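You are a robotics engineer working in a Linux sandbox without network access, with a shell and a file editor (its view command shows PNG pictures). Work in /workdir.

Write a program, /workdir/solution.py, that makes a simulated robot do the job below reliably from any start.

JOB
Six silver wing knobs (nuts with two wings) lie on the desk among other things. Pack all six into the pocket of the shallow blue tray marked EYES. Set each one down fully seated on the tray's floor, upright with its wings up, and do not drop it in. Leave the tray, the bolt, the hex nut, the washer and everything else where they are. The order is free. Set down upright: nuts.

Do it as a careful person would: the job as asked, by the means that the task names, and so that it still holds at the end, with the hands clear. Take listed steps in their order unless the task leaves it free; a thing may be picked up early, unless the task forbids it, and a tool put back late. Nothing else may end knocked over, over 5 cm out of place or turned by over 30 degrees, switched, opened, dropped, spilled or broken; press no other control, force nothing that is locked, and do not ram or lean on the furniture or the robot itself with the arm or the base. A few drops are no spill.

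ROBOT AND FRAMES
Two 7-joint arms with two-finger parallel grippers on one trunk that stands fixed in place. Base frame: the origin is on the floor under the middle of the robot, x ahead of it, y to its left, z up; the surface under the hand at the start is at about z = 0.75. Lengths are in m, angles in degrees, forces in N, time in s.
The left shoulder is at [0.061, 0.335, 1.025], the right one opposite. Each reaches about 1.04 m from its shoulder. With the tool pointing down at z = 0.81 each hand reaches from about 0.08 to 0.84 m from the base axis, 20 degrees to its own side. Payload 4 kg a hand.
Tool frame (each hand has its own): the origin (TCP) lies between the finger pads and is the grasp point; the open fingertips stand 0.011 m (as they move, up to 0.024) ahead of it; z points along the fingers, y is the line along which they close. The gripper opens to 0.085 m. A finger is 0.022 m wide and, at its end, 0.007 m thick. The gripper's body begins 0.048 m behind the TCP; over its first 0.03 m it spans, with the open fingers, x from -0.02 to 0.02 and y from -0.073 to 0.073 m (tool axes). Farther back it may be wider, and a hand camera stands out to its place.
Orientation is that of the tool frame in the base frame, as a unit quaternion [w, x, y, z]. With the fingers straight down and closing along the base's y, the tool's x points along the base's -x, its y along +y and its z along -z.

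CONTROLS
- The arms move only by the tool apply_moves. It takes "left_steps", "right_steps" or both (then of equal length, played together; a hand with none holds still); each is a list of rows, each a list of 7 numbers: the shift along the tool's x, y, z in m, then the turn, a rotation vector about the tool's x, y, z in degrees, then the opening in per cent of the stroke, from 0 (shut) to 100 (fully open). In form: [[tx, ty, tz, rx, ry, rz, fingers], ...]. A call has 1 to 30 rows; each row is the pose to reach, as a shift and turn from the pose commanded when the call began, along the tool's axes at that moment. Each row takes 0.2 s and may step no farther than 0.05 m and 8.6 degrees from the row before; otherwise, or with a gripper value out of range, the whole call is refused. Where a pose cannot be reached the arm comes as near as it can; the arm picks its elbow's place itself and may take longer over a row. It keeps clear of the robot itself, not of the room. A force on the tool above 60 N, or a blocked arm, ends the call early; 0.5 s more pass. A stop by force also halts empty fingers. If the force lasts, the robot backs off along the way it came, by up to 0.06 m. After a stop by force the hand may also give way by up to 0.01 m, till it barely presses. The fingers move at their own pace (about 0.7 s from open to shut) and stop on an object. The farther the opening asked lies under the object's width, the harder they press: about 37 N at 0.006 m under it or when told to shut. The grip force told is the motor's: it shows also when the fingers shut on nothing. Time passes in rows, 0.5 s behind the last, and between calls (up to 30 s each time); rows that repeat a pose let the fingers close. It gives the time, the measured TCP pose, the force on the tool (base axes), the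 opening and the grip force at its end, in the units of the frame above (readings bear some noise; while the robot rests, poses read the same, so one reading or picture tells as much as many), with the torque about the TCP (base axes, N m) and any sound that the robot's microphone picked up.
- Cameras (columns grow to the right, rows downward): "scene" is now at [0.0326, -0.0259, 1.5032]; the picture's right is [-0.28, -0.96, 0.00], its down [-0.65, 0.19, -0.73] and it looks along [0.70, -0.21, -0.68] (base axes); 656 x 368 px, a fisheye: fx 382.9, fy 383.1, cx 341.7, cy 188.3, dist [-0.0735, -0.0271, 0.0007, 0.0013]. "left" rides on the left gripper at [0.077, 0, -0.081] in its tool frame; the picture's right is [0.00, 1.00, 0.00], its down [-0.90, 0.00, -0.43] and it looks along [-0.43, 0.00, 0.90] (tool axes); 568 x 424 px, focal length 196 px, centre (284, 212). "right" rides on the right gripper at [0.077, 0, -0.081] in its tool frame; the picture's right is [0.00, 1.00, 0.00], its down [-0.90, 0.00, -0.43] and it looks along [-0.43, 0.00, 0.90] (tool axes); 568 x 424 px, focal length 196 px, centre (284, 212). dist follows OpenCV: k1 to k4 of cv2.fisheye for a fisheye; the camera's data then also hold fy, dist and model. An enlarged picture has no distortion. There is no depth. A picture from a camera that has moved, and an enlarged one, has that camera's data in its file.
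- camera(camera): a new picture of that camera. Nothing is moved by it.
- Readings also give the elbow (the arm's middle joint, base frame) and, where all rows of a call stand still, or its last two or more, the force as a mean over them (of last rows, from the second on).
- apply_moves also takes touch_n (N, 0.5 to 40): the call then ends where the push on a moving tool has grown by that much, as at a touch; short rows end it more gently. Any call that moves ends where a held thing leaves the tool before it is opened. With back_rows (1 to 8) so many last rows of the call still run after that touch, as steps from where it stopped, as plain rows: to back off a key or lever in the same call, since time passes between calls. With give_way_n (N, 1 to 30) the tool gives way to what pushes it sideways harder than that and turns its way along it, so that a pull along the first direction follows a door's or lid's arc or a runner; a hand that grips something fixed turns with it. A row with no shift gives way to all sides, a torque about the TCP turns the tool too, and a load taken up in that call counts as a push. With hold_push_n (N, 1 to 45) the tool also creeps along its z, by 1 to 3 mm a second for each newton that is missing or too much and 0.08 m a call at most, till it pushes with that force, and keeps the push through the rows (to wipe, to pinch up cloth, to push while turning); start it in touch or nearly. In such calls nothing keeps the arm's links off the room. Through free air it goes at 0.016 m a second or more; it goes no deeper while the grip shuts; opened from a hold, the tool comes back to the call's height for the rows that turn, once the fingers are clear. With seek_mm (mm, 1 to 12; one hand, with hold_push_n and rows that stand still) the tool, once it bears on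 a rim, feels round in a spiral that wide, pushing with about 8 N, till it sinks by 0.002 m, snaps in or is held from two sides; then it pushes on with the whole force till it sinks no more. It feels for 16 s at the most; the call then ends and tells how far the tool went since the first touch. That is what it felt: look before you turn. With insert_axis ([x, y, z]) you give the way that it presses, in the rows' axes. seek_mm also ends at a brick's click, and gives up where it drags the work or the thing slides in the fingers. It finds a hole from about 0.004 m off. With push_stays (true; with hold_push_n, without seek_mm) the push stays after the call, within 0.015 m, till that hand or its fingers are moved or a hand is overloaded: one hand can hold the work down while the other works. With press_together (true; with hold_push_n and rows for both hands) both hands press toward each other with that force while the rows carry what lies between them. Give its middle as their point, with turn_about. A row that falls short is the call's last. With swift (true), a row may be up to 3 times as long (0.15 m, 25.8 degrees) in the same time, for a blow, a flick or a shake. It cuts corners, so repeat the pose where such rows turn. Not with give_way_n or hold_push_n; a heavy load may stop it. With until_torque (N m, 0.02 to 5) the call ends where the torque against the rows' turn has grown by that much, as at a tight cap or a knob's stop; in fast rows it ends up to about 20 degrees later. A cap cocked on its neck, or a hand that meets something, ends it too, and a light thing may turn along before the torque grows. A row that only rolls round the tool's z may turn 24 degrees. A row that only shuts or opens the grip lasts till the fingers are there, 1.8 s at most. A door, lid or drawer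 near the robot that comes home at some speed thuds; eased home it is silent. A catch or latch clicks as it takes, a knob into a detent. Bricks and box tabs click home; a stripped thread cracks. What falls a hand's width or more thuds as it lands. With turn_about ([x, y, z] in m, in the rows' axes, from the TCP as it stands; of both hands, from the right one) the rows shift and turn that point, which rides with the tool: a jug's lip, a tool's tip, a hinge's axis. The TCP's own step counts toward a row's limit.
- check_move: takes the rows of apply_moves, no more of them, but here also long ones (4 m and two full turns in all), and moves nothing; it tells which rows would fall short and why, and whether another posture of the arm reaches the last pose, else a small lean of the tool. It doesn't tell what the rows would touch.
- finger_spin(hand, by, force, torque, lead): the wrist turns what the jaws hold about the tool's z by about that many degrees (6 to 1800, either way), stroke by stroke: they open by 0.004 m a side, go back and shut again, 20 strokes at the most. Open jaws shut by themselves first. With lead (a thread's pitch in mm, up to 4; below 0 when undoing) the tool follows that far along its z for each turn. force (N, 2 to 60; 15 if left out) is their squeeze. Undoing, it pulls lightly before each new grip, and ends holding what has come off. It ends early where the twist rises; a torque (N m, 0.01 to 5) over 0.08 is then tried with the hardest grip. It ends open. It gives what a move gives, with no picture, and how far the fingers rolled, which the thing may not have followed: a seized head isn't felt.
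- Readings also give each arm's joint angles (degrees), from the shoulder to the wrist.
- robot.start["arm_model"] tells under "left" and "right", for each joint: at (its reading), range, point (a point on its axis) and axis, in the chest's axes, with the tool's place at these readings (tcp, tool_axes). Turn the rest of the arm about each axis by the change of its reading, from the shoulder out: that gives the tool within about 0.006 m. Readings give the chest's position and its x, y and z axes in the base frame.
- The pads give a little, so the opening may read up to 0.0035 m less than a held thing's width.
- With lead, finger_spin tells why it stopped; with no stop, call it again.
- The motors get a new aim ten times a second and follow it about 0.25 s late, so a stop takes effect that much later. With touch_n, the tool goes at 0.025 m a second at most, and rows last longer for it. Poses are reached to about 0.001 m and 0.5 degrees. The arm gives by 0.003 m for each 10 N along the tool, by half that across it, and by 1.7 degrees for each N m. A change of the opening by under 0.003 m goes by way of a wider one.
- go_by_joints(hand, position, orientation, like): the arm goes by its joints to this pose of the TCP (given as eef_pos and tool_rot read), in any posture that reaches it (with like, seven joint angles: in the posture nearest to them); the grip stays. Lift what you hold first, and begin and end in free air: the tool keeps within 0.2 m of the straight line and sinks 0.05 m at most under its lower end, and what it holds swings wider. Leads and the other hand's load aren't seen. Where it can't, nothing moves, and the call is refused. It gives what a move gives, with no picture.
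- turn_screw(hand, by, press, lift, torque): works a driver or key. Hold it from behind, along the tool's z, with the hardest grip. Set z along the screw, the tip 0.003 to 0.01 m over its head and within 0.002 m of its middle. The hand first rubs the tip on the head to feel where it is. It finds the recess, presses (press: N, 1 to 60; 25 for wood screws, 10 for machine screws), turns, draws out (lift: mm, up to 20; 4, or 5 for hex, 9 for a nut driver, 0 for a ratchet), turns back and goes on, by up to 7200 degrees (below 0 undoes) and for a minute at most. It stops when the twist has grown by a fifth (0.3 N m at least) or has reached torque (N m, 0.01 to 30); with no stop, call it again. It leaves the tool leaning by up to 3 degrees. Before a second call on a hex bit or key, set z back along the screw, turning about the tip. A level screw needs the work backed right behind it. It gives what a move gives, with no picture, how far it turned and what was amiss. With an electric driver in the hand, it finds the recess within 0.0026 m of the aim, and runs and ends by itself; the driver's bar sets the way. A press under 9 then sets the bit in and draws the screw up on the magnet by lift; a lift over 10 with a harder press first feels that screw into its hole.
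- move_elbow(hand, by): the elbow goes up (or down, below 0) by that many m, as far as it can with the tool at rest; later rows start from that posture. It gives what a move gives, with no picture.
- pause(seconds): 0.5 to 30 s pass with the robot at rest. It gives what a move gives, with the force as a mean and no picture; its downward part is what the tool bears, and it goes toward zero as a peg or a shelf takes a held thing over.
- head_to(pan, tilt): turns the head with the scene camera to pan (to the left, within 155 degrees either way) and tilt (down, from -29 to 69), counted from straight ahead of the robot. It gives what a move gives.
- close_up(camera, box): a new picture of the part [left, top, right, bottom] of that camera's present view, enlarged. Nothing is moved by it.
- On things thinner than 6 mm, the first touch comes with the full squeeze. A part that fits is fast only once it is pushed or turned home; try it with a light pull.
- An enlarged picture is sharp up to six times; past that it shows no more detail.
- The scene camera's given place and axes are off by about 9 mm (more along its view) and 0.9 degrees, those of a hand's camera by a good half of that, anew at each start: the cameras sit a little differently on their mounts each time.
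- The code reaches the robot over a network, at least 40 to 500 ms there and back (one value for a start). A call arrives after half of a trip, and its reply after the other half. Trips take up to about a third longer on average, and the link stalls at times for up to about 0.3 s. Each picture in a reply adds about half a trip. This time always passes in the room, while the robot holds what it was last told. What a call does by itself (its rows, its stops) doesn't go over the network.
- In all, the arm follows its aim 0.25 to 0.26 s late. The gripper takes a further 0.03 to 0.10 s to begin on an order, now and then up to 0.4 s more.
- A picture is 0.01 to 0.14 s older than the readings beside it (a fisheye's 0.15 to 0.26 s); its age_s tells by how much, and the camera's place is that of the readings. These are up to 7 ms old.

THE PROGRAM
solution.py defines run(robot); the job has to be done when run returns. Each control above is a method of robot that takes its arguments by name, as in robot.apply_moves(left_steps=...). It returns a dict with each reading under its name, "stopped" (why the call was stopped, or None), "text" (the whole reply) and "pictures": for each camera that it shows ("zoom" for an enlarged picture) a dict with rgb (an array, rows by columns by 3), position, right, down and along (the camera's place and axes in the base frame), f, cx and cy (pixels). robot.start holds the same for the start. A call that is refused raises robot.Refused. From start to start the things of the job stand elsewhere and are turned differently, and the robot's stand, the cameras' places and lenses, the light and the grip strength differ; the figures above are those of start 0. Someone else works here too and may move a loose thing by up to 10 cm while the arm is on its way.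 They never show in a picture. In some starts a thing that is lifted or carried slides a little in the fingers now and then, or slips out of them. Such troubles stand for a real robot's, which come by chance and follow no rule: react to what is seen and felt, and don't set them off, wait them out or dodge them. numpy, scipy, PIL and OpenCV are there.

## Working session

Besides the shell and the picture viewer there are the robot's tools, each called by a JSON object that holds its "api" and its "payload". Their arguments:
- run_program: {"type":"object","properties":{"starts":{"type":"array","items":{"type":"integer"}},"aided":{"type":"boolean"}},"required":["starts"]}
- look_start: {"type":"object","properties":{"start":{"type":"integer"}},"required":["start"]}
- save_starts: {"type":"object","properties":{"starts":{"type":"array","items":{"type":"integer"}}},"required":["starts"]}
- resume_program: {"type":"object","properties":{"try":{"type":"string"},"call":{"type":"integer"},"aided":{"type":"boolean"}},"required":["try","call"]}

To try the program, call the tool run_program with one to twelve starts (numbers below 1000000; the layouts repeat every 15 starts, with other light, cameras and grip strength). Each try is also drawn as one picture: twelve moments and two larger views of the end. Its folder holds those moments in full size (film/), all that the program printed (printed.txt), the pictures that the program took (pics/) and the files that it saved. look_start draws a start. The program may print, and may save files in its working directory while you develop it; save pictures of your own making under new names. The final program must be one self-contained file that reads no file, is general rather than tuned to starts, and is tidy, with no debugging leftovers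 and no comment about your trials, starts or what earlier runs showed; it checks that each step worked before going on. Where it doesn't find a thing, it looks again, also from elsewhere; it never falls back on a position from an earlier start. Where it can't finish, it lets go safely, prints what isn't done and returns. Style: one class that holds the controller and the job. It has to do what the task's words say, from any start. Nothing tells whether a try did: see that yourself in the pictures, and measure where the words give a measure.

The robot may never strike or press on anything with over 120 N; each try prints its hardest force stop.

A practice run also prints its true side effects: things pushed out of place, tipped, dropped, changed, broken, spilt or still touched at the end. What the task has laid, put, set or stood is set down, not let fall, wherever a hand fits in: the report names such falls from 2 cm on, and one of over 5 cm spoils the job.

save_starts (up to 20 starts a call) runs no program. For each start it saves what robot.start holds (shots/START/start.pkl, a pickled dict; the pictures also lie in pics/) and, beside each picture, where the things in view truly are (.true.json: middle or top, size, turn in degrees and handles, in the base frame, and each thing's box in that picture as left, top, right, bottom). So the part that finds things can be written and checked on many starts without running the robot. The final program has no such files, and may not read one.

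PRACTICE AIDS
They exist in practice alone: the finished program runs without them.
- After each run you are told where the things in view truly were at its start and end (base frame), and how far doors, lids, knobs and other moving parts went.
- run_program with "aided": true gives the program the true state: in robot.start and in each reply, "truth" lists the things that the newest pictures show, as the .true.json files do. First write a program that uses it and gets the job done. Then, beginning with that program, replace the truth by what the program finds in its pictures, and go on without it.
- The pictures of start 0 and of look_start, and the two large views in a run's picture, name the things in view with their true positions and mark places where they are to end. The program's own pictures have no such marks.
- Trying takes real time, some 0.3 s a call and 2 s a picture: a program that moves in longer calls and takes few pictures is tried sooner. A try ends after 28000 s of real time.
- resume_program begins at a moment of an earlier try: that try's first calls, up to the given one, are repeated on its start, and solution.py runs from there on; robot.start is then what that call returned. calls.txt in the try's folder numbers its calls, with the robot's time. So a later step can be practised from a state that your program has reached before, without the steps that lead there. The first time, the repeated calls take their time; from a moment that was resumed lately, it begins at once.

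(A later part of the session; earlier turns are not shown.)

View /workdir/runs/015_start101/film.png

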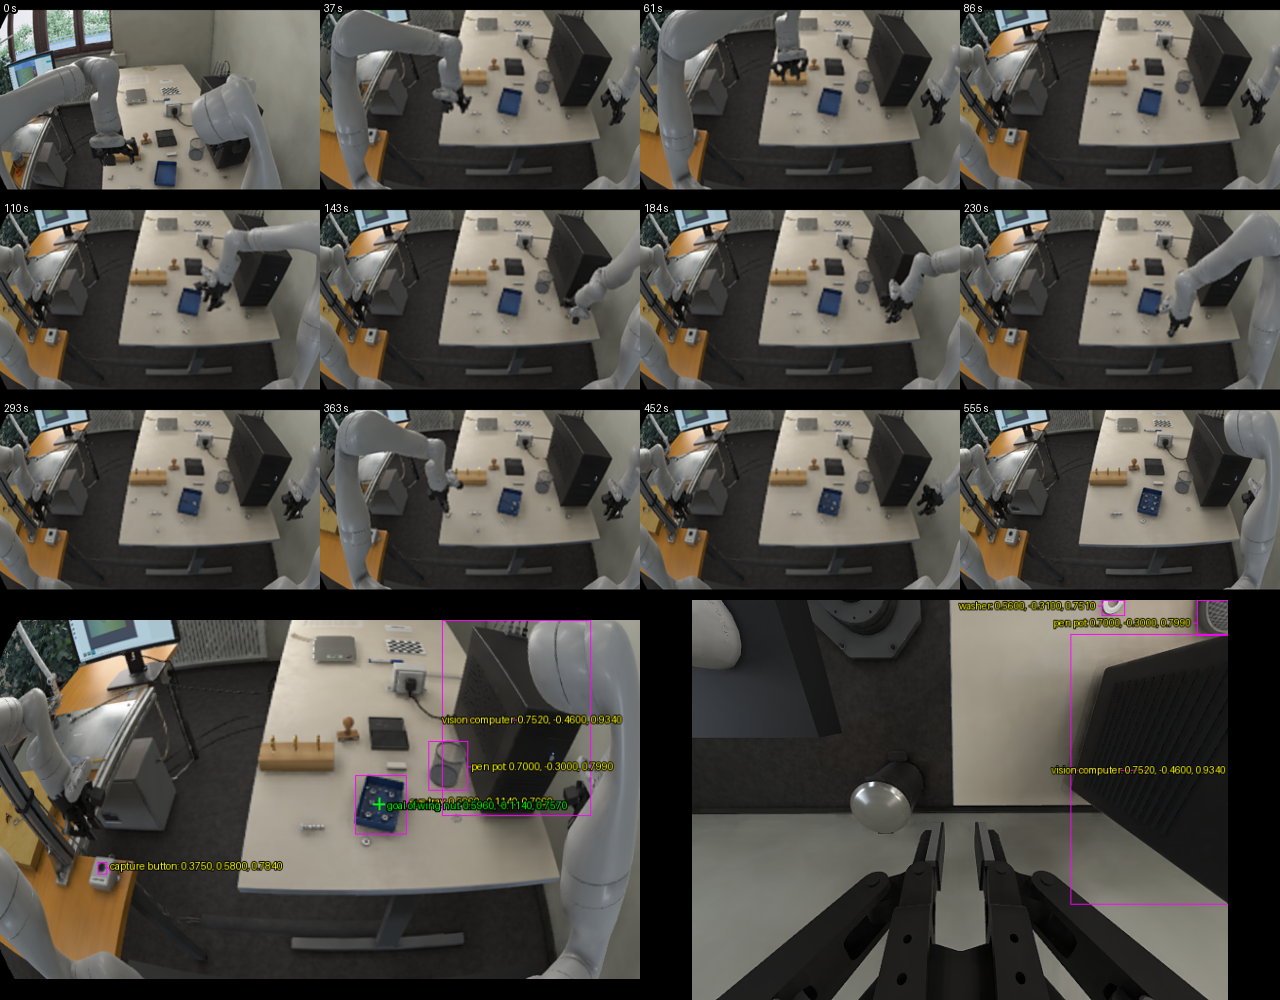

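```bash
cd /workdir; ls runs | tail -30; ls runs/015_start101 | head; cat runs/015_start101/printed.txt; cmp solution.py dev/final_v1.py && echo same; cat runs/015_start101/calls.txt | cut -c1-150 | head -150
```

```text
011_start46
011_start60
011_start62
011_start63
011_start64
011_start65
011_start66
011_start67
011_start69
011_start74
012_start75
012_start77
012_start78
012_start79
012_start82
012_start84
013_start46
014_start46
015_start100
015_start101
015_start102
015_start103
015_start104
015_start105
015_start106
015_start107
015_start108
015_start109
015_start110
015_start111
calls.txt
film
film.png
pics
printed.txt
solution.py
Looking again, as a nut is no longer where it was seen
Looking again, as a nut is no longer where it was seen
Looking again, as the fingers did not close on the nut as they should
Looking again, as a nut is no longer where it was seen
Looking again, as a nut is no longer where it was seen
Looking again, as a nut is no longer where it was seen
All six wing nuts stand upright in the tray.
same
1 3.0 s apply_moves
2 5.9 s apply_moves
3 8.9 s apply_moves
4 25.0 s go_by_joints
5 29.4 s apply_moves
6 30.8 s head_to
7 31.0 s close_up
8 32.5 s apply_moves
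9 36.8 s apply_moves
10 37.0 s close_up
11 39.8 s camera
12 40.7 s close_up
13 42.4 s close_up
14 43.0 s close_up
15 44.6 s close_up
16 46.5 s close_up
17 49.2 s apply_moves
18 49.3 s camera
19 50.2 s close_up
20 51.8 s close_up
21 53.5 s close_up
22 55.4 s close_up
23 56.0 s close_up
24 57.5 s close_up
25 59.1 s close_up
26 61.0 s close_up
27 66.5 s apply_moves
28 66.6 s camera
29 67.8 s close_up
30 69.6 s close_up
31 71.2 s close_up
32 73.0 s close_up
33 74.6 s close_up
34 76.1 s close_up
35 78.0 s close_up
36 79.8 s close_up
37 86.0 s apply_moves
38 87.5 s apply_moves
39 91.7 s apply_moves
40 91.8 s close_up
41 94.7 s camera
42 95.7 s close_up
43 97.4 s close_up
44 99.0 s close_up
45 100.9 s close_up
46 102.5 s close_up
47 104.2 s close_up
48 105.9 s close_up
49 107.2 s close_up
50 108.7 s close_up
51 110.3 s close_up
52 116.8 s apply_moves
53 117.0 s camera
54 117.7 s close_up
55 118.4 s close_up
56 120.0 s close_up
57 125.8 s apply_moves
58 125.9 s camera
59 134.0 s apply_moves
60 137.4 s apply_moves
61 137.6 s camera
62 138.9 s close_up
63 142.5 s apply_moves
64 144.6 s apply_moves
65 144.8 s camera
66 145.9 s close_up
67 153.8 s apply_moves
68 153.9 s camera
69 154.7 s close_up
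70 162.4 s apply_moves
71 162.6 s camera
72 163.5 s close_up
73 167.0 s apply_moves
74 172.6 s apply_moves
75 172.8 s camera
76 173.5 s close_up
77 183.5 s apply_moves
78 186.7 s apply_moves
79 186.8 s camera
80 187.9 s close_up
81 194.8 s apply_moves
82 196.0 s apply_moves
83 197.4 s apply_moves
84 199.4 s apply_moves
85 200.5 s apply_moves
86 202.1 s apply_moves
87 205.7 s apply_moves
88 205.9 s camera
89 208.4 s apply_moves
90 209.6 s apply_moves
91 211.4 s apply_moves
92 213.2 s apply_moves
93 214.4 s apply_moves
94 216.3 s apply_moves
95 218.2 s apply_moves
96 218.3 s camera
97 219.4 s close_up
98 223.9 s apply_moves
99 224.0 s camera
100 225.1 s close_up
101 227.5 s apply_moves
102 228.7 s apply_moves
103 230.2 s apply_moves
104 232.0 s apply_moves
105 233.1 s apply_moves
106 234.7 s apply_moves
107 240.4 s apply_moves
108 240.5 s camera
109 243.0 s apply_moves
110 244.2 s apply_moves
111 245.9 s apply_moves
112 247.9 s apply_moves
113 249.2 s apply_moves
114 251.2 s apply_moves
115 252.8 s apply_moves
116 252.9 s camera
117 254.0 s close_up
118 257.5 s apply_moves
119 257.6 s camera
120 258.7 s close_up
121 261.0 s apply_moves
122 262.3 s apply_moves
123 263.7 s apply_moves
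124 265.4 s apply_moves
125 266.8 s apply_moves
126 268.5 s apply_moves
127 273.9 s apply_moves
128 274.1 s camera
129 276.6 s apply_moves
130 278.0 s apply_moves
131 279.5 s apply_moves
132 281.2 s apply_moves
133 282.8 s apply_moves
134 284.7 s apply_moves
135 286.2 s apply_moves
136 286.3 s camera
137 287.4 s close_up
138 292.8 s apply_moves
139 296.9 s apply_moves
140 300.9 s apply_moves
141 301.1 s camera
142 301.9 s close_up
143 304.9 s apply_moves
144 305.0 s camera
145 306.1 s close_up
146 308.7 s apply_moves
147 310.0 s apply_moves
148 311.4 s apply_moves
149 313.3 s apply_moves
150 314.9 s apply_moves
```

```bash
cd /workdir; cat solution.py | sed -n 1,560p
```

```text
"""Packs the six wing nuts into the blue tray, each set down upright on its floor.

A hand's pose is (x, y, z, yaw, tilt): the fingers point down, lean by `tilt` about the line along which they
close, and are turned by `yaw` about the vertical. Yaw is not wrapped, as the wrist cannot turn round and round.
Things are found by fitting their edges to the hand cameras' pictures. Whatever is not seen to be bare desk is
an obstacle in a height map, against which all grips and routes are planned.
"""
import cv2
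import numpy as np
from scipy import ndimage, optimize
from scipy.spatial.transform import Rotation

NUT_COUNT = 6
DESK_Z = 0.75

# The wing nut, with its wings along x and its origin half way up.
NUT_MIDDLE, HUB_HEIGHT, HUB_FOOT, HUB_TOP, BORE, WING_HALF = 0.0096, 0.0092, 0.008, 0.0063, 0.00365, 0.00135
WING_OUTLINE = 1e-3 * np.array([(7.6, 2.7), (15.7, 9.7), (18.0, 13.0), (19.1, 15.7), (18.5, 18.0), (16.2, 19.1),
                                (14.0, 18.6), (12.5, 17.0), (5.4, 9.0)])
WING_SPAN, WING_TIP = 0.0382, 0.0157  # across the wings' tips, and their height
RESTS = {"upright": (0, NUT_MIDDLE), "on its hub": (90, 0.0062), "on its tips": (114, 0.0052)}  # roll, origin's height

# The tray, with its long side along x, and the six places in it, where the wings lie along y.
TRAY_HALF = np.array([0.0695, 0.0495])
TRAY_HEIGHT, TRAY_CORNER, TRAY_WALL, TRAY_FLOOR = 0.032, 0.007, 0.0035, 0.004
SLOTS = [(x, y) for x in (0.0, -0.037, 0.037) for y in (-0.022, 0.022)]

# The robot.
SIDES = {"left": 1, "right": -1}
SHOULDER = np.array([0.061, 0.335, 1.025])
UPPER_ARM, FOREARM, WRIST, SWIVEL, STROKE = 0.4208, 0.3143, 0.3096, np.radians(22), 0.085
POSTURE = [-15, 28, -45, 88, 20, 75, 145]
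PARKED = {"left": np.array([0.38, 0.5, 0.96, 90, 0]), "right": np.array([0.38, -0.5, 0.96, 270, 0])}
EYE = np.array([0.0772, -0.0002, -0.0814])
EYE_AXES = np.array([[0, 1, 0], [-0.9026, 0, -0.4305], [-0.4305, 0, 0.9026]]).T
DESK_BOX, FINGER_BOX = [93, 0, 562, 368], [204, 215, 384, 349]  # parts of the head's and a hand's picture
PAD_EDGES = 1e-3 * np.array([[(-11.6, 0, -6.4), (-11.6, 0, -37.4)], [(10.4, 1.6, -5.4), (10.4, 1.6, -37.4)],
                             [(10.4, 6.8, -5.4), (10.4, 6.8, -37.4)], [(9.2, 0.3, -2.3), (9.2, 6.5, -2.3)],
                             [(10.4, 2, -38.2), (10.4, 6.5, -38.2)]])

# The holds on a nut: the point between the pads, its width there, what the grip then reads, and a cost.
HOLDS = {"hub": ((0, 0, 0), 2 * HUB_FOOT, 0.013, 0.0),
         "tips": ((0, 0, WING_TIP - NUT_MIDDLE), WING_SPAN, 0.0372, 0.3),
         "fore wing": ((0.018, 0, WING_TIP - NUT_MIDDLE), 2 * WING_HALF, 0.0027, 0.6),
         "hind wing": ((-0.018, 0, WING_TIP - NUT_MIDDLE), 2 * WING_HALF, 0.0027, 0.6),
         "ends": ((0, 0, 0), 2 * NUT_MIDDLE, 0.014, 0.6)}
TILTS = (0, 10, -10, 17, -17, 24, -24, 31, -31, 38, -38, 45)
SKEWS = (0, 17, -17)
WIDE_GAP, NARROW_GAP = 0.012, 0.005  # how much wider than the nut the fingers open
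CARRY_HEIGHT = 0.042  # of the nut's underside over the desk
HOPELESS = 9.0  # the cost from which a way to move a nut is not tried
OVERSHOOT = 0.004  # how far below the floor a touch is sought

# The height map.
CELL, CORNER, GRID = 0.002, np.array([0.15, -0.7]), (480, 620)
LEVELS = 1e-3 * np.r_[0:60:4, 60:140:10, 140:451:50]


def turn(axis, degrees):
    c, s = np.cos(np.radians(degrees)), np.sin(np.radians(degrees))
    i, j = {"x": (1, 2), "y": (2, 0), "z": (0, 1)}[axis]
    m = np.eye(3)
    m[i, i], m[i, j], m[j, i], m[j, j] = c, -s, s, c
    return m


def unit(v):
    return v / np.linalg.norm(v, axis=-1, keepdims=True)


def apart(a, b):
    """The level distance between points."""
    return np.linalg.norm(np.asarray(a)[..., :2] - np.asarray(b)[..., :2], axis=-1)


def ring(radius, z, n=24):
    a = np.linspace(0, 2 * np.pi, n, endpoint=False)
    return np.stack([radius * np.cos(a), radius * np.sin(a), np.full(n, z)], 1)


def climb(score, start, steps, fineness):
    """The best point of a score near a start."""
    start, steps = np.array(start, float), np.array(steps, float)
    options = dict(initial_simplex=np.vstack([np.zeros(len(start)), np.eye(len(start))]), xatol=fineness, fatol=1,
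                   maxfev=50 * len(start))
    best = optimize.minimize(lambda v: -score(start + v * steps), 0 * start, method="Nelder-Mead", options=options)
    return start + best.x * steps


# ---------------------------------------------------------------------------------------------------- shapes

HUB = np.vstack([ring(HUB_FOOT, -NUT_MIDDLE), ring(HUB_TOP, HUB_HEIGHT - NUT_MIDDLE)])
WINGS = [np.array([(side * u, t, z - NUT_MIDDLE) for u, z in WING_OUTLINE for t in (-WING_HALF, WING_HALF)])
         for side in (1, -1)]
FACES = {1: [ring(r, HUB_HEIGHT - NUT_MIDDLE) for r in (BORE, HUB_TOP)],
         -1: [ring(r, -NUT_MIDDLE) for r in (BORE, HUB_FOOT)]}
NUT_POINTS = np.vstack([HUB[::2], *WINGS])


def nut_axes(nut):
    return turn("z", nut["yaw"]) @ turn("x", RESTS[nut["rest"]][0])


def tray_rim(tray):
    """The outline of a tray that stands at (x, y, yaw)."""
    corners = (TRAY_HALF - TRAY_CORNER) * [(1, 1), (-1, 1), (-1, -1), (1, -1)]
    a = np.radians(90 * np.arange(4)[:, None] + np.linspace(0, 90, 4))
    points = corners[:, None] + TRAY_CORNER * np.stack([np.cos(a), np.sin(a)], -1)
    return points.reshape(-1, 2) @ turn("z", tray[2])[:2, :2].T + tray[:2]


def distance_to_nut(nut, points):
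    x, y, z = ((points - nut["centre"]) @ nut_axes(nut)).T
    hub = np.hypot(np.maximum(np.hypot(x, y) - HUB_FOOT, 0), np.maximum(z + NUT_MIDDLE - HUB_HEIGHT, 0))
    wings = np.maximum(np.abs([x, y, z]) - [[WING_SPAN / 2], [WING_HALF], [NUT_MIDDLE]], 0)
    return np.minimum(hub, np.linalg.norm(wings, axis=0))


def distance_to_walls(tray, points):
    x, y = (np.abs((points[:, :2] - tray[:2]) @ turn("z", tray[2])[:2, :2]) - TRAY_HALF + TRAY_CORNER).T
    outside = np.hypot(np.maximum(x, 0), np.maximum(y, 0)) + np.minimum(np.maximum(x, y), 0) - TRAY_CORNER
    level = np.maximum(np.abs(outside + TRAY_WALL / 2) - TRAY_WALL / 2, 0)
    return np.hypot(level, np.maximum(points[:, 2] - DESK_Z - TRAY_HEIGHT, 0))


def tool_axes(poses):
    yaw, tilt = np.radians(poses[..., 3]), np.radians(poses[..., 4])
    cy, sy, ct, st = np.cos(yaw), np.sin(yaw), np.cos(tilt), np.sin(tilt)
    rows = [(-cy * ct, -sy, -cy * st), (-sy * ct, cy, -sy * st), (st, 0 * st, -ct)]
    return np.stack([np.stack(row, -1) for row in rows], -2)


def raised(poses, by):
    return poses + np.array([0, 0, by, 0, 0])


def tip_reach(width):
    """How far the fingertips stand ahead of the TCP at an opening."""
    return np.sqrt(0.0575 ** 2 - (width / 2 - 0.0055) ** 2) - 0.033


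def box_edges(low, high, step):
    ticks = [np.linspace(a, b, 1 + int(np.ceil((b - a) / step))) for a, b in zip(low, high)]
    points = np.stack(np.meshgrid(*ticks), -1).reshape(-1, 3)
    return points[(np.isclose(points, low) | np.isclose(points, high)).sum(1) >= 2]


def hand_shape(width, load=None, step=0.0035):
    """Balls (x, y, z, radius) in the tool frame that cover the hand at an opening, and the points of its load."""
    tip, half = tip_reach(width), width / 2
    finger = [((-0.011, half, tip - 0.006), (0.011, half + 0.007, tip), step, 0.0),
              ((-0.011, half, tip - 0.038), (0.011, half + 0.013, tip - 0.006), step, 0.0),
              ((-0.02, 0, tip - 0.046), (0.02, half + 0.024, tip - 0.04), 2 * step, 0.0),
              ((-0.02, 0, tip - 0.065), (0.02, half + 0.033, tip - 0.05), 3 * step, 0.002),
              ((-0.02, 0, -0.08), (0.02, max(0.066, half + 0.033), -0.052), 4 * step, 0.003)]
    body = [((-0.057, -0.019, -0.12), (0, 0.019, -0.08), 4 * step, 0.004),
            ((0.04, -0.022, -0.116), (0.096, 0.022, -0.082), 4 * step, 0.004),
            ((0, -0.045, -0.16), (0.074, 0.045, -0.128), 6 * step, 0.004)]
    fingers, bodies = ([np.insert(box_edges(*box), 3, radius, 1) for *box, radius in part] for part in (finger, body))
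    column = [(0, 0, z, 0.05 if z > -0.25 else 0.07) for z in np.arange(-0.085, -0.34, -0.02)]
    carried = [] if load is None else [np.insert(load, 3, 0.0, 1)]
    return np.vstack(fingers + [f * (1, -1, 1, 1) for f in fingers] + bodies + [column] + carried)


def grips(nut):
    """The ways to hold a nut. `skew` is the hand's yaw less the nut's, `swing` a change of tilt that stands it up."""
    upright = nut["rest"] == "upright"
    if upright:
        skews = {"hub": SKEWS, "tips": np.add(SKEWS, 90), "fore wing": (0,), "hind wing": (0,)}
        ways = [(hold, skew, tilt, 0) for hold in skews for skew in skews[hold] for tilt in TILTS]
    else:
        skews = {"tips": (90, -90), "ends": (0, 180)}
        ways = [(hold, skew, tilt, 0) for hold in skews for skew in skews[hold] for tilt in TILTS[:7]]
        ways += [("tips", -90, 52, -90), ("tips", 90, -40, 90)]
    for hold, skew, tilt, swing in ways:
        point, width, reading, cost = HOLDS[hold]
        cost += 0.3 * (tilt / 30) ** 2 + 0.15 * (skew % 90 != 0) + 0.05 * (tilt < 0) + 2 * (not upright and not swing)
        poses = np.array([(0, 0, 0, nut["yaw"] + skew + k, tilt) for k in range(-720, 721, 180 if upright else 360)])
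        axes = tool_axes(poses)
        held = axes[0].T @ nut_axes(nut)
        if upright and hold != "hub":
            centre = (0, 0, tip_reach(width) - 0.008) - held @ point
        else:
            low_corner = np.array([-0.011 * np.sign(tilt), 0, tip_reach(width)])
            centre = low_corner * (min(abs(tilt) / 44, 1), 1, 1) - held @ point
            height = nut["centre"][2] - nut["floor"] - 0.001 * upright
            centre += axes[0, 2] * (height - (centre - low_corner) @ axes[0, 2])
        poses[:, :3] = nut["centre"] - axes @ centre
        for gap, more in ((WIDE_GAP, 0.0), (NARROW_GAP, 0.4)):
            yield dict(poses=poses, skew=skew, tilt=tilt, swing=swing, width=width, opening=width + gap, hold=hold,
                       reading=reading, cost=cost + more, centre=centre, load=NUT_POINTS @ held.T + centre)


def arm_shape(side, poses):
    """Wrist and elbow at these poses, and how far, in degrees or mm, the arm is beyond what it does with ease."""
    axes = tool_axes(poses)
    wrist = poses[..., :3] - WRIST * axes[..., 2]
    shoulder = SHOULDER * (1, side, 1)
    span = np.linalg.norm(wrist - shoulder, axis=-1, keepdims=True)
    way = (wrist - shoulder) / span
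    out = unit(np.cross((0, 0, 1), way))
    along = (UPPER_ARM ** 2 - FOREARM ** 2 + span ** 2) / (2 * span)
    across = np.sqrt(np.maximum(UPPER_ARM ** 2 - along ** 2, 0))
    elbow = shoulder + along * way + across * (np.cos(SWIVEL) * np.cross(way, out) + side * np.sin(SWIVEL) * out)
    forearm = np.einsum("...i,...ij->...j", unit(wrist - elbow), axes)
    bend = np.degrees(np.arccos(forearm[..., 2]))
    roughly = poses[..., 3] - np.degrees(np.arctan2(way[..., 1], way[..., 0]))
    roll = roughly + (np.degrees(np.arctan2(-forearm[..., 1], -forearm[..., 0])) - roughly + 180) % 360 - 180
    steep = np.degrees(np.arcsin(way[..., 2]) + np.arctan2(across, along)[..., 0])
    beyond = [1000 * (span[..., 0] - 0.721), 1000 * (0.27 - span[..., 0]), 3 * (steep - 79), bend - 108, 22 - bend,
              np.abs(roll - 180) - 150, 1000 * (0.3 - poses[..., 0]), 1000 * (-0.25 - side * poses[..., 1])]
    return wrist, elbow, np.max(beyond, 0)


# -------------------------------------------------------------------------------------------------- pictures

def project(pic, points):
    """Array indices (column, row) of points in a picture."""
    d = np.asarray(points) - pic["position"]
    depth = np.maximum(d @ pic["along"], 1e-3)
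    return np.stack([pic["cx"] + pic["f"] * (d @ pic["right"]) / depth,
                     pic["cy"] + pic["f"] * (d @ pic["down"]) / depth], -1) - 0.5


def on_plane(pic, uv, z):
    """The point at height z that a picture shows at (column, row)."""
    ray = pic["f"] * pic["along"] + (uv[0] + 0.5 - pic["cx"]) * pic["right"] + (uv[1] + 0.5 - pic["cy"]) * pic["down"]
    return pic["position"] + ray * (z - pic["position"][2]) / ray[2]


def shifted(pic, offset):
    """A picture with its camera moved by (right, down, along) and rolled about its view."""
    axes = np.column_stack([pic["right"], pic["down"], pic["along"]])
    right, down, along = (axes @ turn("z", offset[3])).T
    return dict(pic, position=pic["position"] + axes @ offset[:3], right=right, down=down, along=along)


def sample(image, uv):
    uv = np.asarray(uv, np.float32)
    return cv2.remap(image, uv[..., 0], uv[..., 1], cv2.INTER_LINEAR)


def patch(pic, point, half, pixel):
    """The picture as its camera would take it when aimed at the point, at a set scale."""
    along = unit(point - pic["position"])
    right = unit(pic["right"] - along * (along @ pic["right"]))
    down = np.cross(along, right)
    n = 2 * int(half / pixel)
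    t = (np.arange(n) + 0.5 - n / 2) * pixel
    uv = project(pic, point + t[None, :, None] * right + t[:, None, None] * down).astype(np.float32)
    shrink = np.linalg.norm(uv[n // 2, n // 2] - uv[n // 2, n // 2 - 1])
    rgb = cv2.GaussianBlur(pic["rgb"], (0, 0), 0.45 * shrink) if 1.2 < shrink < 10 else pic["rgb"]
    rgb = cv2.remap(rgb, uv[..., 0], uv[..., 1], cv2.INTER_CUBIC, borderMode=cv2.BORDER_REPLICATE)
    return dict(rgb=rgb, position=pic["position"], right=right, down=down, along=along, cx=n / 2, cy=n / 2,
                f=np.linalg.norm(point - pic["position"]) / pixel)


def gradients(rgb, blur):
    logs = np.log(cv2.GaussianBlur(rgb.astype(np.float32), (0, 0), blur) + 12)
    return logs, cv2.Sobel(logs, cv2.CV_32F, 1, 0, scale=1 / 8), cv2.Sobel(logs, cv2.CV_32F, 0, 1, scale=1 / 8)


def edge_field(rgb, blur, soft):
    """Edge strength, which saturates at a slope of `soft`, times (cos, sin) of twice the edge normal's angle."""
    _, gx, gy = gradients(rgb, blur)
    power = (gx * gx + gy * gy).mean(2) + soft ** 2
    return np.dstack([(gx * gx - gy * gy).mean(2), (2 * gx * gy).mean(2)]) / power[..., None]


def doubled(normals):
    x, y = normals.T
    return np.stack([x * x - y * y, 2 * x * y], 1)


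def blueness(rgb):
    c = cv2.GaussianBlur(rgb.astype(np.float32), (0, 0), 0.6)
    return (c[..., 2] - c[..., 0]) / (c[..., 2] + c[..., 0] + 30)


def bare_desk(pic):
    """The pixels that show the bare desk: the bright stretch without edges that covers most before the robot."""
    logs, gx, gy = gradients(pic["rgb"], 0.8)
    light = logs.mean(2)
    smooth = (np.hypot(gx, gy).max(2) < 0.022) & (light > np.percentile(light, 90) - 0.95)
    smooth = cv2.erode((smooth & (blueness(pic["rgb"]) < 0.1)).astype(np.uint8), np.ones((3, 3), np.uint8))
    labels = cv2.connectedComponents(smooth, connectivity=4)[1]
    before = np.mgrid[0.3:0.9:0.01, -0.4:0.3:0.01, DESK_Z:DESK_Z + 0.5].reshape(3, -1).T
    uv = project(pic, before)
    uv = uv[np.all((uv >= 0) & (uv < labels.shape[::-1]), 1)].astype(int)
    largest = 1 + np.bincount(labels[uv[:, 1], uv[:, 0]], minlength=2)[1:].argmax()
    return cv2.dilate((labels == largest).astype(np.uint8), np.ones((5, 5), np.uint8))


def outline(uv, spacing):
    """Evenly spaced points round the convex hull of picture points, their outward normals, and the hull."""
    hull = cv2.convexHull(uv.astype(np.float32))[:, 0].astype(float)
    side = np.roll(hull, -1, 0) - hull
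    length = np.hypot(*side.T) + 1e-9
    ends = np.cumsum(length)
    at = np.linspace(0, ends[-1], 1 + int(ends[-1] / spacing), endpoint=False)
    k = np.searchsorted(ends, at)
    way = side / length[:, None]
    normal = np.stack([way[:, 1], -way[:, 0]], 1)
    return hull[k] + way[k] * (at - ends[k] + length[k])[:, None], normal[k], (hull, normal)


def depth_in(points, hull):
    """How far each point lies inside a hull from outline(); negative outside."""
    corner, normal = hull
    return ((corner * normal).sum(1) - points @ normal.T).min(1)


def nut_edges(pic, centre, axes):
    """The edges that a wing nut shows in a picture, as points and doubled normals."""
    shapes = [HUB, *WINGS, *FACES[1 if (pic["position"] - centre) @ axes[:, 2] > 0 else -1]]
    uv = np.split(project(pic, np.vstack(shapes) @ axes.T + centre), np.cumsum([len(s) for s in shapes])[:-1])
    hub, left, right, bore, face = (outline(u, 2.5) for u in uv)
    points, normals = [], []
    for line in (hub, left, right, bore, face):
        covers = [hub] if line is left or line is right else [left, right]
        seen = np.all([depth_in(line[0], cover[2]) < -1 for cover in covers], 0)
        if line is face:
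            seen &= depth_in(line[0], hub[2]) > 2
        points.append(line[0][seen])
        normals.append(line[1][seen])
    return np.vstack(points), doubled(np.vstack(normals))


def fit_nut(pic, near, floor, reach):
    """The wing nut, upright or lying, that explains the edges near a point; or None.

    Edges must agree in all directions, as those of a straight rim or a bolt do not.
    """
    view = patch(pic, np.array([near[0], near[1], floor + 0.008]), 0.026 + reach, 0.0004)
    fine = edge_field(view["rgb"], 1.0, 0.02)
    coarse = cv2.GaussianBlur(fine, (0, 0), 1.2)
    span = np.arange(-reach, reach + 1e-6, 0.0008) / 0.0004
    shifts = np.stack(np.meshgrid(span, span), -1).reshape(-1, 1, 2)
    best, nut = 0.0, None
    for rest, (roll, height) in RESTS.items():
        start = np.array([near[0], near[1], floor + height])

        def agreement(v):
            points, angles = nut_edges(view, (v[0], v[1], start[2]), turn("z", v[2]) @ turn("x", roll))
            return (sample(fine, points[None])[0] * angles).sum(1), angles

        trials = []
        for yaw in range(0, 360 if roll else 180, 8 if roll else 6):
            points, angles = nut_edges(view, start, turn("z", yaw) @ turn("x", roll))
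            scores = sample(coarse, points + shifts).reshape(len(shifts), -1) @ angles.ravel().astype(np.float32)
            centre = on_plane(view, project(view, start) + shifts[scores.argmax(), 0], start[2])
            trials.append((scores.max() / len(points), centre[0], centre[1], yaw))
        for trial in sorted(trials)[-2:]:
            v = climb(lambda v: agreement(v)[0].mean(), trial[1:], (0.0006, 0.0006, 2.5), 0.1)
            edges, angles = agreement(v)
            directions = np.maximum(angles @ ring(1, 0, 12)[:, :2].T, 0)
            score = (edges.mean() + (edges @ directions / directions.sum(0)).min()) / 2
            if score > best:
                best, nut = score, dict(centre=np.array([v[0], v[1], start[2]]), yaw=v[2], rest=rest, floor=floor)
        if best > 0.5 and not roll:
            break
    return nut if nut and best > (0.45 if nut["rest"] == "upright" else 0.52) else None


def fit_tray(pic, starts):
    """The tray's (x, y, yaw) whose outline best parts blue from desk, and the share of that outline which does."""
    blue = np.clip((blueness(pic["rgb"]) - 0.03) / 0.2, 0, 1)
    light = cv2.GaussianBlur(pic["rgb"].astype(np.float32).mean(2), (0, 0), 0.6)
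    desk = ((1 - blue) * np.clip(5 * light / np.percentile(light, 90) - 1.25, 0, 1)).astype(np.float32)

    def score(tray, offsets):
        corners = [np.insert(tray_rim(tray), 2, DESK_Z + z, 1) for z in (0, TRAY_HEIGHT)]
        points, normals, _ = outline(np.clip(project(pic, np.vstack(corners)), -2000, 2000), 4)
        steps = np.array(offsets)[:, None, None] * normals
        return (sample(blue, points - steps) * sample(desk, points + steps)).mean()

    def refined(tray, offsets, size):
        return climb(lambda v: score(v, offsets), tray, (size / 1000, size / 1000, size), 0.07)

    best = max((refined(start, (2, 5, 10, 20), 12) for start in starts), key=lambda v: score(v, (2, 5)))
    best = refined(refined(best, (1, 2, 4), 3), (0.7, 1.5), 1)
    return best, score(best, (2,))


def fit_mount(pic, width):
    """How far a hand camera sits off its given place, from the finger pads' edges in its picture; and a score."""
    ends = np.concatenate([(PAD_EDGES + (0, width / 2, tip_reach(width))) * (1, side, 1) for side in (1, -1)])
    given = dict(pic, position=EYE, right=EYE_AXES[:, 0], down=EYE_AXES[:, 1], along=EYE_AXES[:, 2])
    t = np.linspace(0, 1, 12)[:, None]
    fine = edge_field(pic["rgb"], 1.2, 0.03)
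    coarse = cv2.GaussianBlur(fine, (0, 0), 3)

    def score(offset, field):
        uv = project(shifted(given, offset), ends)
        angles = -doubled(unit(uv[:, 1] - uv[:, 0]))
        return (sample(field, uv[:, :1] * (1 - t) + uv[:, 1:] * t) * angles[:, None]).sum(2).mean()

    grid = 1e-3 * np.mgrid[-12:13, -12:13, -21:22:3, :1].reshape(4, -1).T
    trials = sorted(grid, key=lambda offset: score(offset, coarse))[-4:]
    for field in (coarse, fine):
        trials = [climb(lambda v: score(v, field), v, (0.0003, 0.0003, 0.001, 0.4), 0.05) for v in trials]
    best = max(trials, key=lambda offset: score(offset, fine))
    return best, score(best, fine)


# ------------------------------------------------------------------------------------------------ height map

def cells(points):
    """The map's (row, column) under points."""
    index = np.rint((np.asarray(points)[..., :2] - CORNER) / CELL).astype(int)
    return np.clip(index[..., 0], 0, GRID[0] - 1), np.clip(index[..., 1], 0, GRID[1] - 1)


def footprint(points, grown=0.0):
    """The cells within a distance of the convex hull of points."""
    mask = np.zeros(GRID, np.uint8)
    corners = np.rint(16 * (np.asarray(points)[:, 1::-1] - CORNER[::-1]) / CELL).astype(np.int32)
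    cv2.fillConvexPoly(mask, cv2.convexHull(corners), 1, shift=4)
    return room(mask == 0) <= grown if grown else mask > 0


def round_nut(nut):
    """The cells on which a nut and its shadow show in the height map."""
    return footprint(NUT_POINTS @ nut_axes(nut).T + nut["centre"], 0.016)


def hull_of(mask):
    """The cells within the convex hull of a mask's cells."""
    return footprint(CORNER + CELL * np.argwhere(mask)) if mask.any() else mask


def room(free):
    """For each cell, the distance to the nearest one that is not free."""
    return CELL * cv2.distanceTransform(free.astype(np.uint8), cv2.DIST_L2, 5)


def from_above(pic, image, height):
    """A picture's image (of floats) or mask as it falls on the map's cells at a height over the desk."""
    lens = np.array([[pic["f"], 0, pic["cx"] - 0.5], [0, pic["f"], pic["cy"] - 0.5], [0, 0, 1]])
    plane = np.column_stack([(0, CELL, 0), (CELL, 0, 0), (*CORNER, DESK_Z + height) - pic["position"]])
    warp = lens @ np.array([pic["right"], pic["down"], pic["along"]]) @ plane
    if image.dtype.kind == "f":
        return cv2.warpPerspective(image, warp, GRID[::-1], flags=cv2.INTER_LINEAR | cv2.WARP_INVERSE_MAP)
    ahead = warp[2, 0] * np.arange(GRID[1]) + warp[2, 1] * np.arange(GRID[0])[:, None] > -warp[2, 2]
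    mask = cv2.warpPerspective(image.astype(np.uint8), warp, GRID[::-1], flags=cv2.INTER_NEAREST | cv2.WARP_INVERSE_MAP)
    return (mask > 0) & ahead


def glints(pic):
    """The cells at which a picture has a peak of fine detail with edges in all directions, as on small metal parts."""
    def blurred(image):
        return cv2.GaussianBlur(image, (0, 0), 3.5)

    light = cv2.GaussianBlur(pic["rgb"].min(2).astype(np.float32), (0, 0), 0.6)
    light = from_above(pic, light / np.percentile(light, 90), 0.008)
    disc = cv2.getStructuringElement(cv2.MORPH_ELLIPSE, (5, 5))
    detail = blurred(cv2.morphologyEx(light, cv2.MORPH_CLOSE, disc) - cv2.morphologyEx(light, cv2.MORPH_OPEN, disc))
    edges = from_above(pic, edge_field(pic["rgb"], 0.7, 0.1), 0.008)
    crossing = blurred(np.linalg.norm(edges, axis=2)) - np.linalg.norm(blurred(edges), axis=2)
    return (detail == ndimage.maximum_filter(detail, 11)) & (detail > 0.055) & (crossing > 0.06)


def ceiling(pic, bare):
    """For each cell, the lowest level at which a ray passes over it to one of a picture's pixels of bare desk."""
    heights = np.full(GRID, LEVELS[-1], np.float32)
    for level in LEVELS[::-1]:
        heights[from_above(pic, bare, level)] = level
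    return heights


def distance_field(top):
    """The distance to the nearest obstacle of a height map, for each level and cell."""
    flat = [np.clip(room(top <= level + 1e-4) - CELL / 2, 0, 1) ** 2 for level in LEVELS]
    field = np.array(flat)
    for k in range(1, len(LEVELS)):
        for j in range(k):
            np.minimum(field[k], flat[j] + np.float32((LEVELS[k] - LEVELS[j + 1]) ** 2), out=field[k])
    return np.sqrt(field)


def risk(clearance, comfortable):
    """A cost that is nought from a comfortable clearance on and grows steeply toward none."""
    return np.maximum(1 - clearance / comfortable, 0) ** 2 + 4 * np.maximum(1 - clearance / 0.004, 0) ** 2


class NutPacker:
    """The controller and the job. A step that does not work raises RuntimeError; the job then looks again."""

    def __init__(self, robot):
        self.robot = robot
        self.readings = robot.start
        self.random = np.random.default_rng(0)
        self.mounts = {}  # each hand camera's offset from its given place
        self.openings = {hand: robot.start[hand + "_grip_width"] for hand in SIDES}
        self.working = None  # the hand that is over the desk; the other one is parked
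        self.grip = None  # how that hand holds a nut, if it does
        self.top = np.full(GRID, LEVELS[-1], np.float32)
        self.desk = np.zeros(GRID, bool)
        self.field = None
        self.views = []  # the last pictures' places and ceilings
        self.tray, self.tray_score = None, 0.0
        self.nuts = []
        self.target = None  # the nut in work
        self.troubles = []  # where nuts stood with which something went wrong

    # ------------------------------------------------------------------------------------------------ motion

    def axes(self, hand):
        return Rotation.from_quat(np.roll(self.readings[hand + "_tool_rot"], -1)).as_matrix()

    def pose(self, hand):
        position, axes, side = np.array(self.readings[hand + "_eef_pos"]), self.axes(hand), SIDES[hand]
        yaw = np.degrees(np.arctan2(-axes[0, 1], axes[1, 1]))
        way = position - SHOULDER * (1, side, 1)
        roughly = 180 - side * self.readings[hand + "_joint angles"][6] + np.degrees(np.arctan2(way[1], way[0]))
        tilt = np.degrees(np.arctan2(axes[2, 0], -axes[2, 2]))
        return np.array([*position, yaw + 360 * round((roughly - yaw) / 360), tilt])

    def play(self, hand, poses, **options):
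        """Sends poses as the rows of one call; returns why it was stopped, if it was."""
        position, axes = np.array(self.readings[hand + "_eef_pos"]), self.axes(hand)
        turns = Rotation.from_matrix(axes.T @ tool_axes(poses)).as_rotvec(degrees=True)
        fingers = np.full(len(poses), min(100, 100 * self.openings[hand] / STROKE))
        rows = np.column_stack([(poses[:, :3] - position) @ axes, turns, fingers])
        self.readings = self.robot.apply_moves(**{hand + "_steps": rows.tolist()}, **options)
        return self.readings["stopped"]

    def move(self, hand, *corners, step=0.03):
        """Goes in straight lines through poses, and checks that the hand got to the last one."""
        poses = [self.pose(hand)]
        for corner in corners:
            way = corner - poses[-1]
            rows = int(1 + max(np.linalg.norm(way[:3]) / step, np.linalg.norm(way[3:]) / 7.5))
            poses += list(np.linspace(poses[-1], corner, rows + 1)[1:])
        for part in np.array_split(np.array(poses[1:]), 1 + len(poses) // 22):
            stopped = self.play(hand, np.vstack([part, part[-1]]))
            miss = self.pose(hand) - part[-1]
            if stopped or np.linalg.norm(miss[:3]) > 0.008 or np.linalg.norm(miss[3:]) > 4:
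                raise RuntimeError(f"the {hand} hand did not get where it was sent: {stopped or 'out of reach'}")
            if self.grip and not self.holding(hand):
                raise RuntimeError("the nut left the fingers")

    def lower(self, hand, goal):
        """Goes down to a pose, in stages that each correct the one before, until it touches something.

        Returns how far above the pose it ended, and whether by a touch.
        """
        height = self.pose(hand)[2] - goal[2]
        for above, step in ((height - 0.012, 0.005), (0.01, 0.005), (0.0, 0.002)):
            start = self.pose(hand)
            rows = int(np.ceil((start[2] - goal[2] - above) / step))
            if rows > 0 and above >= 0:
                if self.play(hand, np.linspace(start, raised(goal, above), min(rows, 30) + 1)[1:], touch_n=3):
                    return self.pose(hand)[2] - goal[2], True
        return self.pose(hand)[2] - goal[2], False

    def set_fingers(self, hand, width):
        self.openings[hand] = width
        self.play(hand, np.array([self.pose(hand)] * 2))
        return self.readings[hand + "_grip_width"]
```

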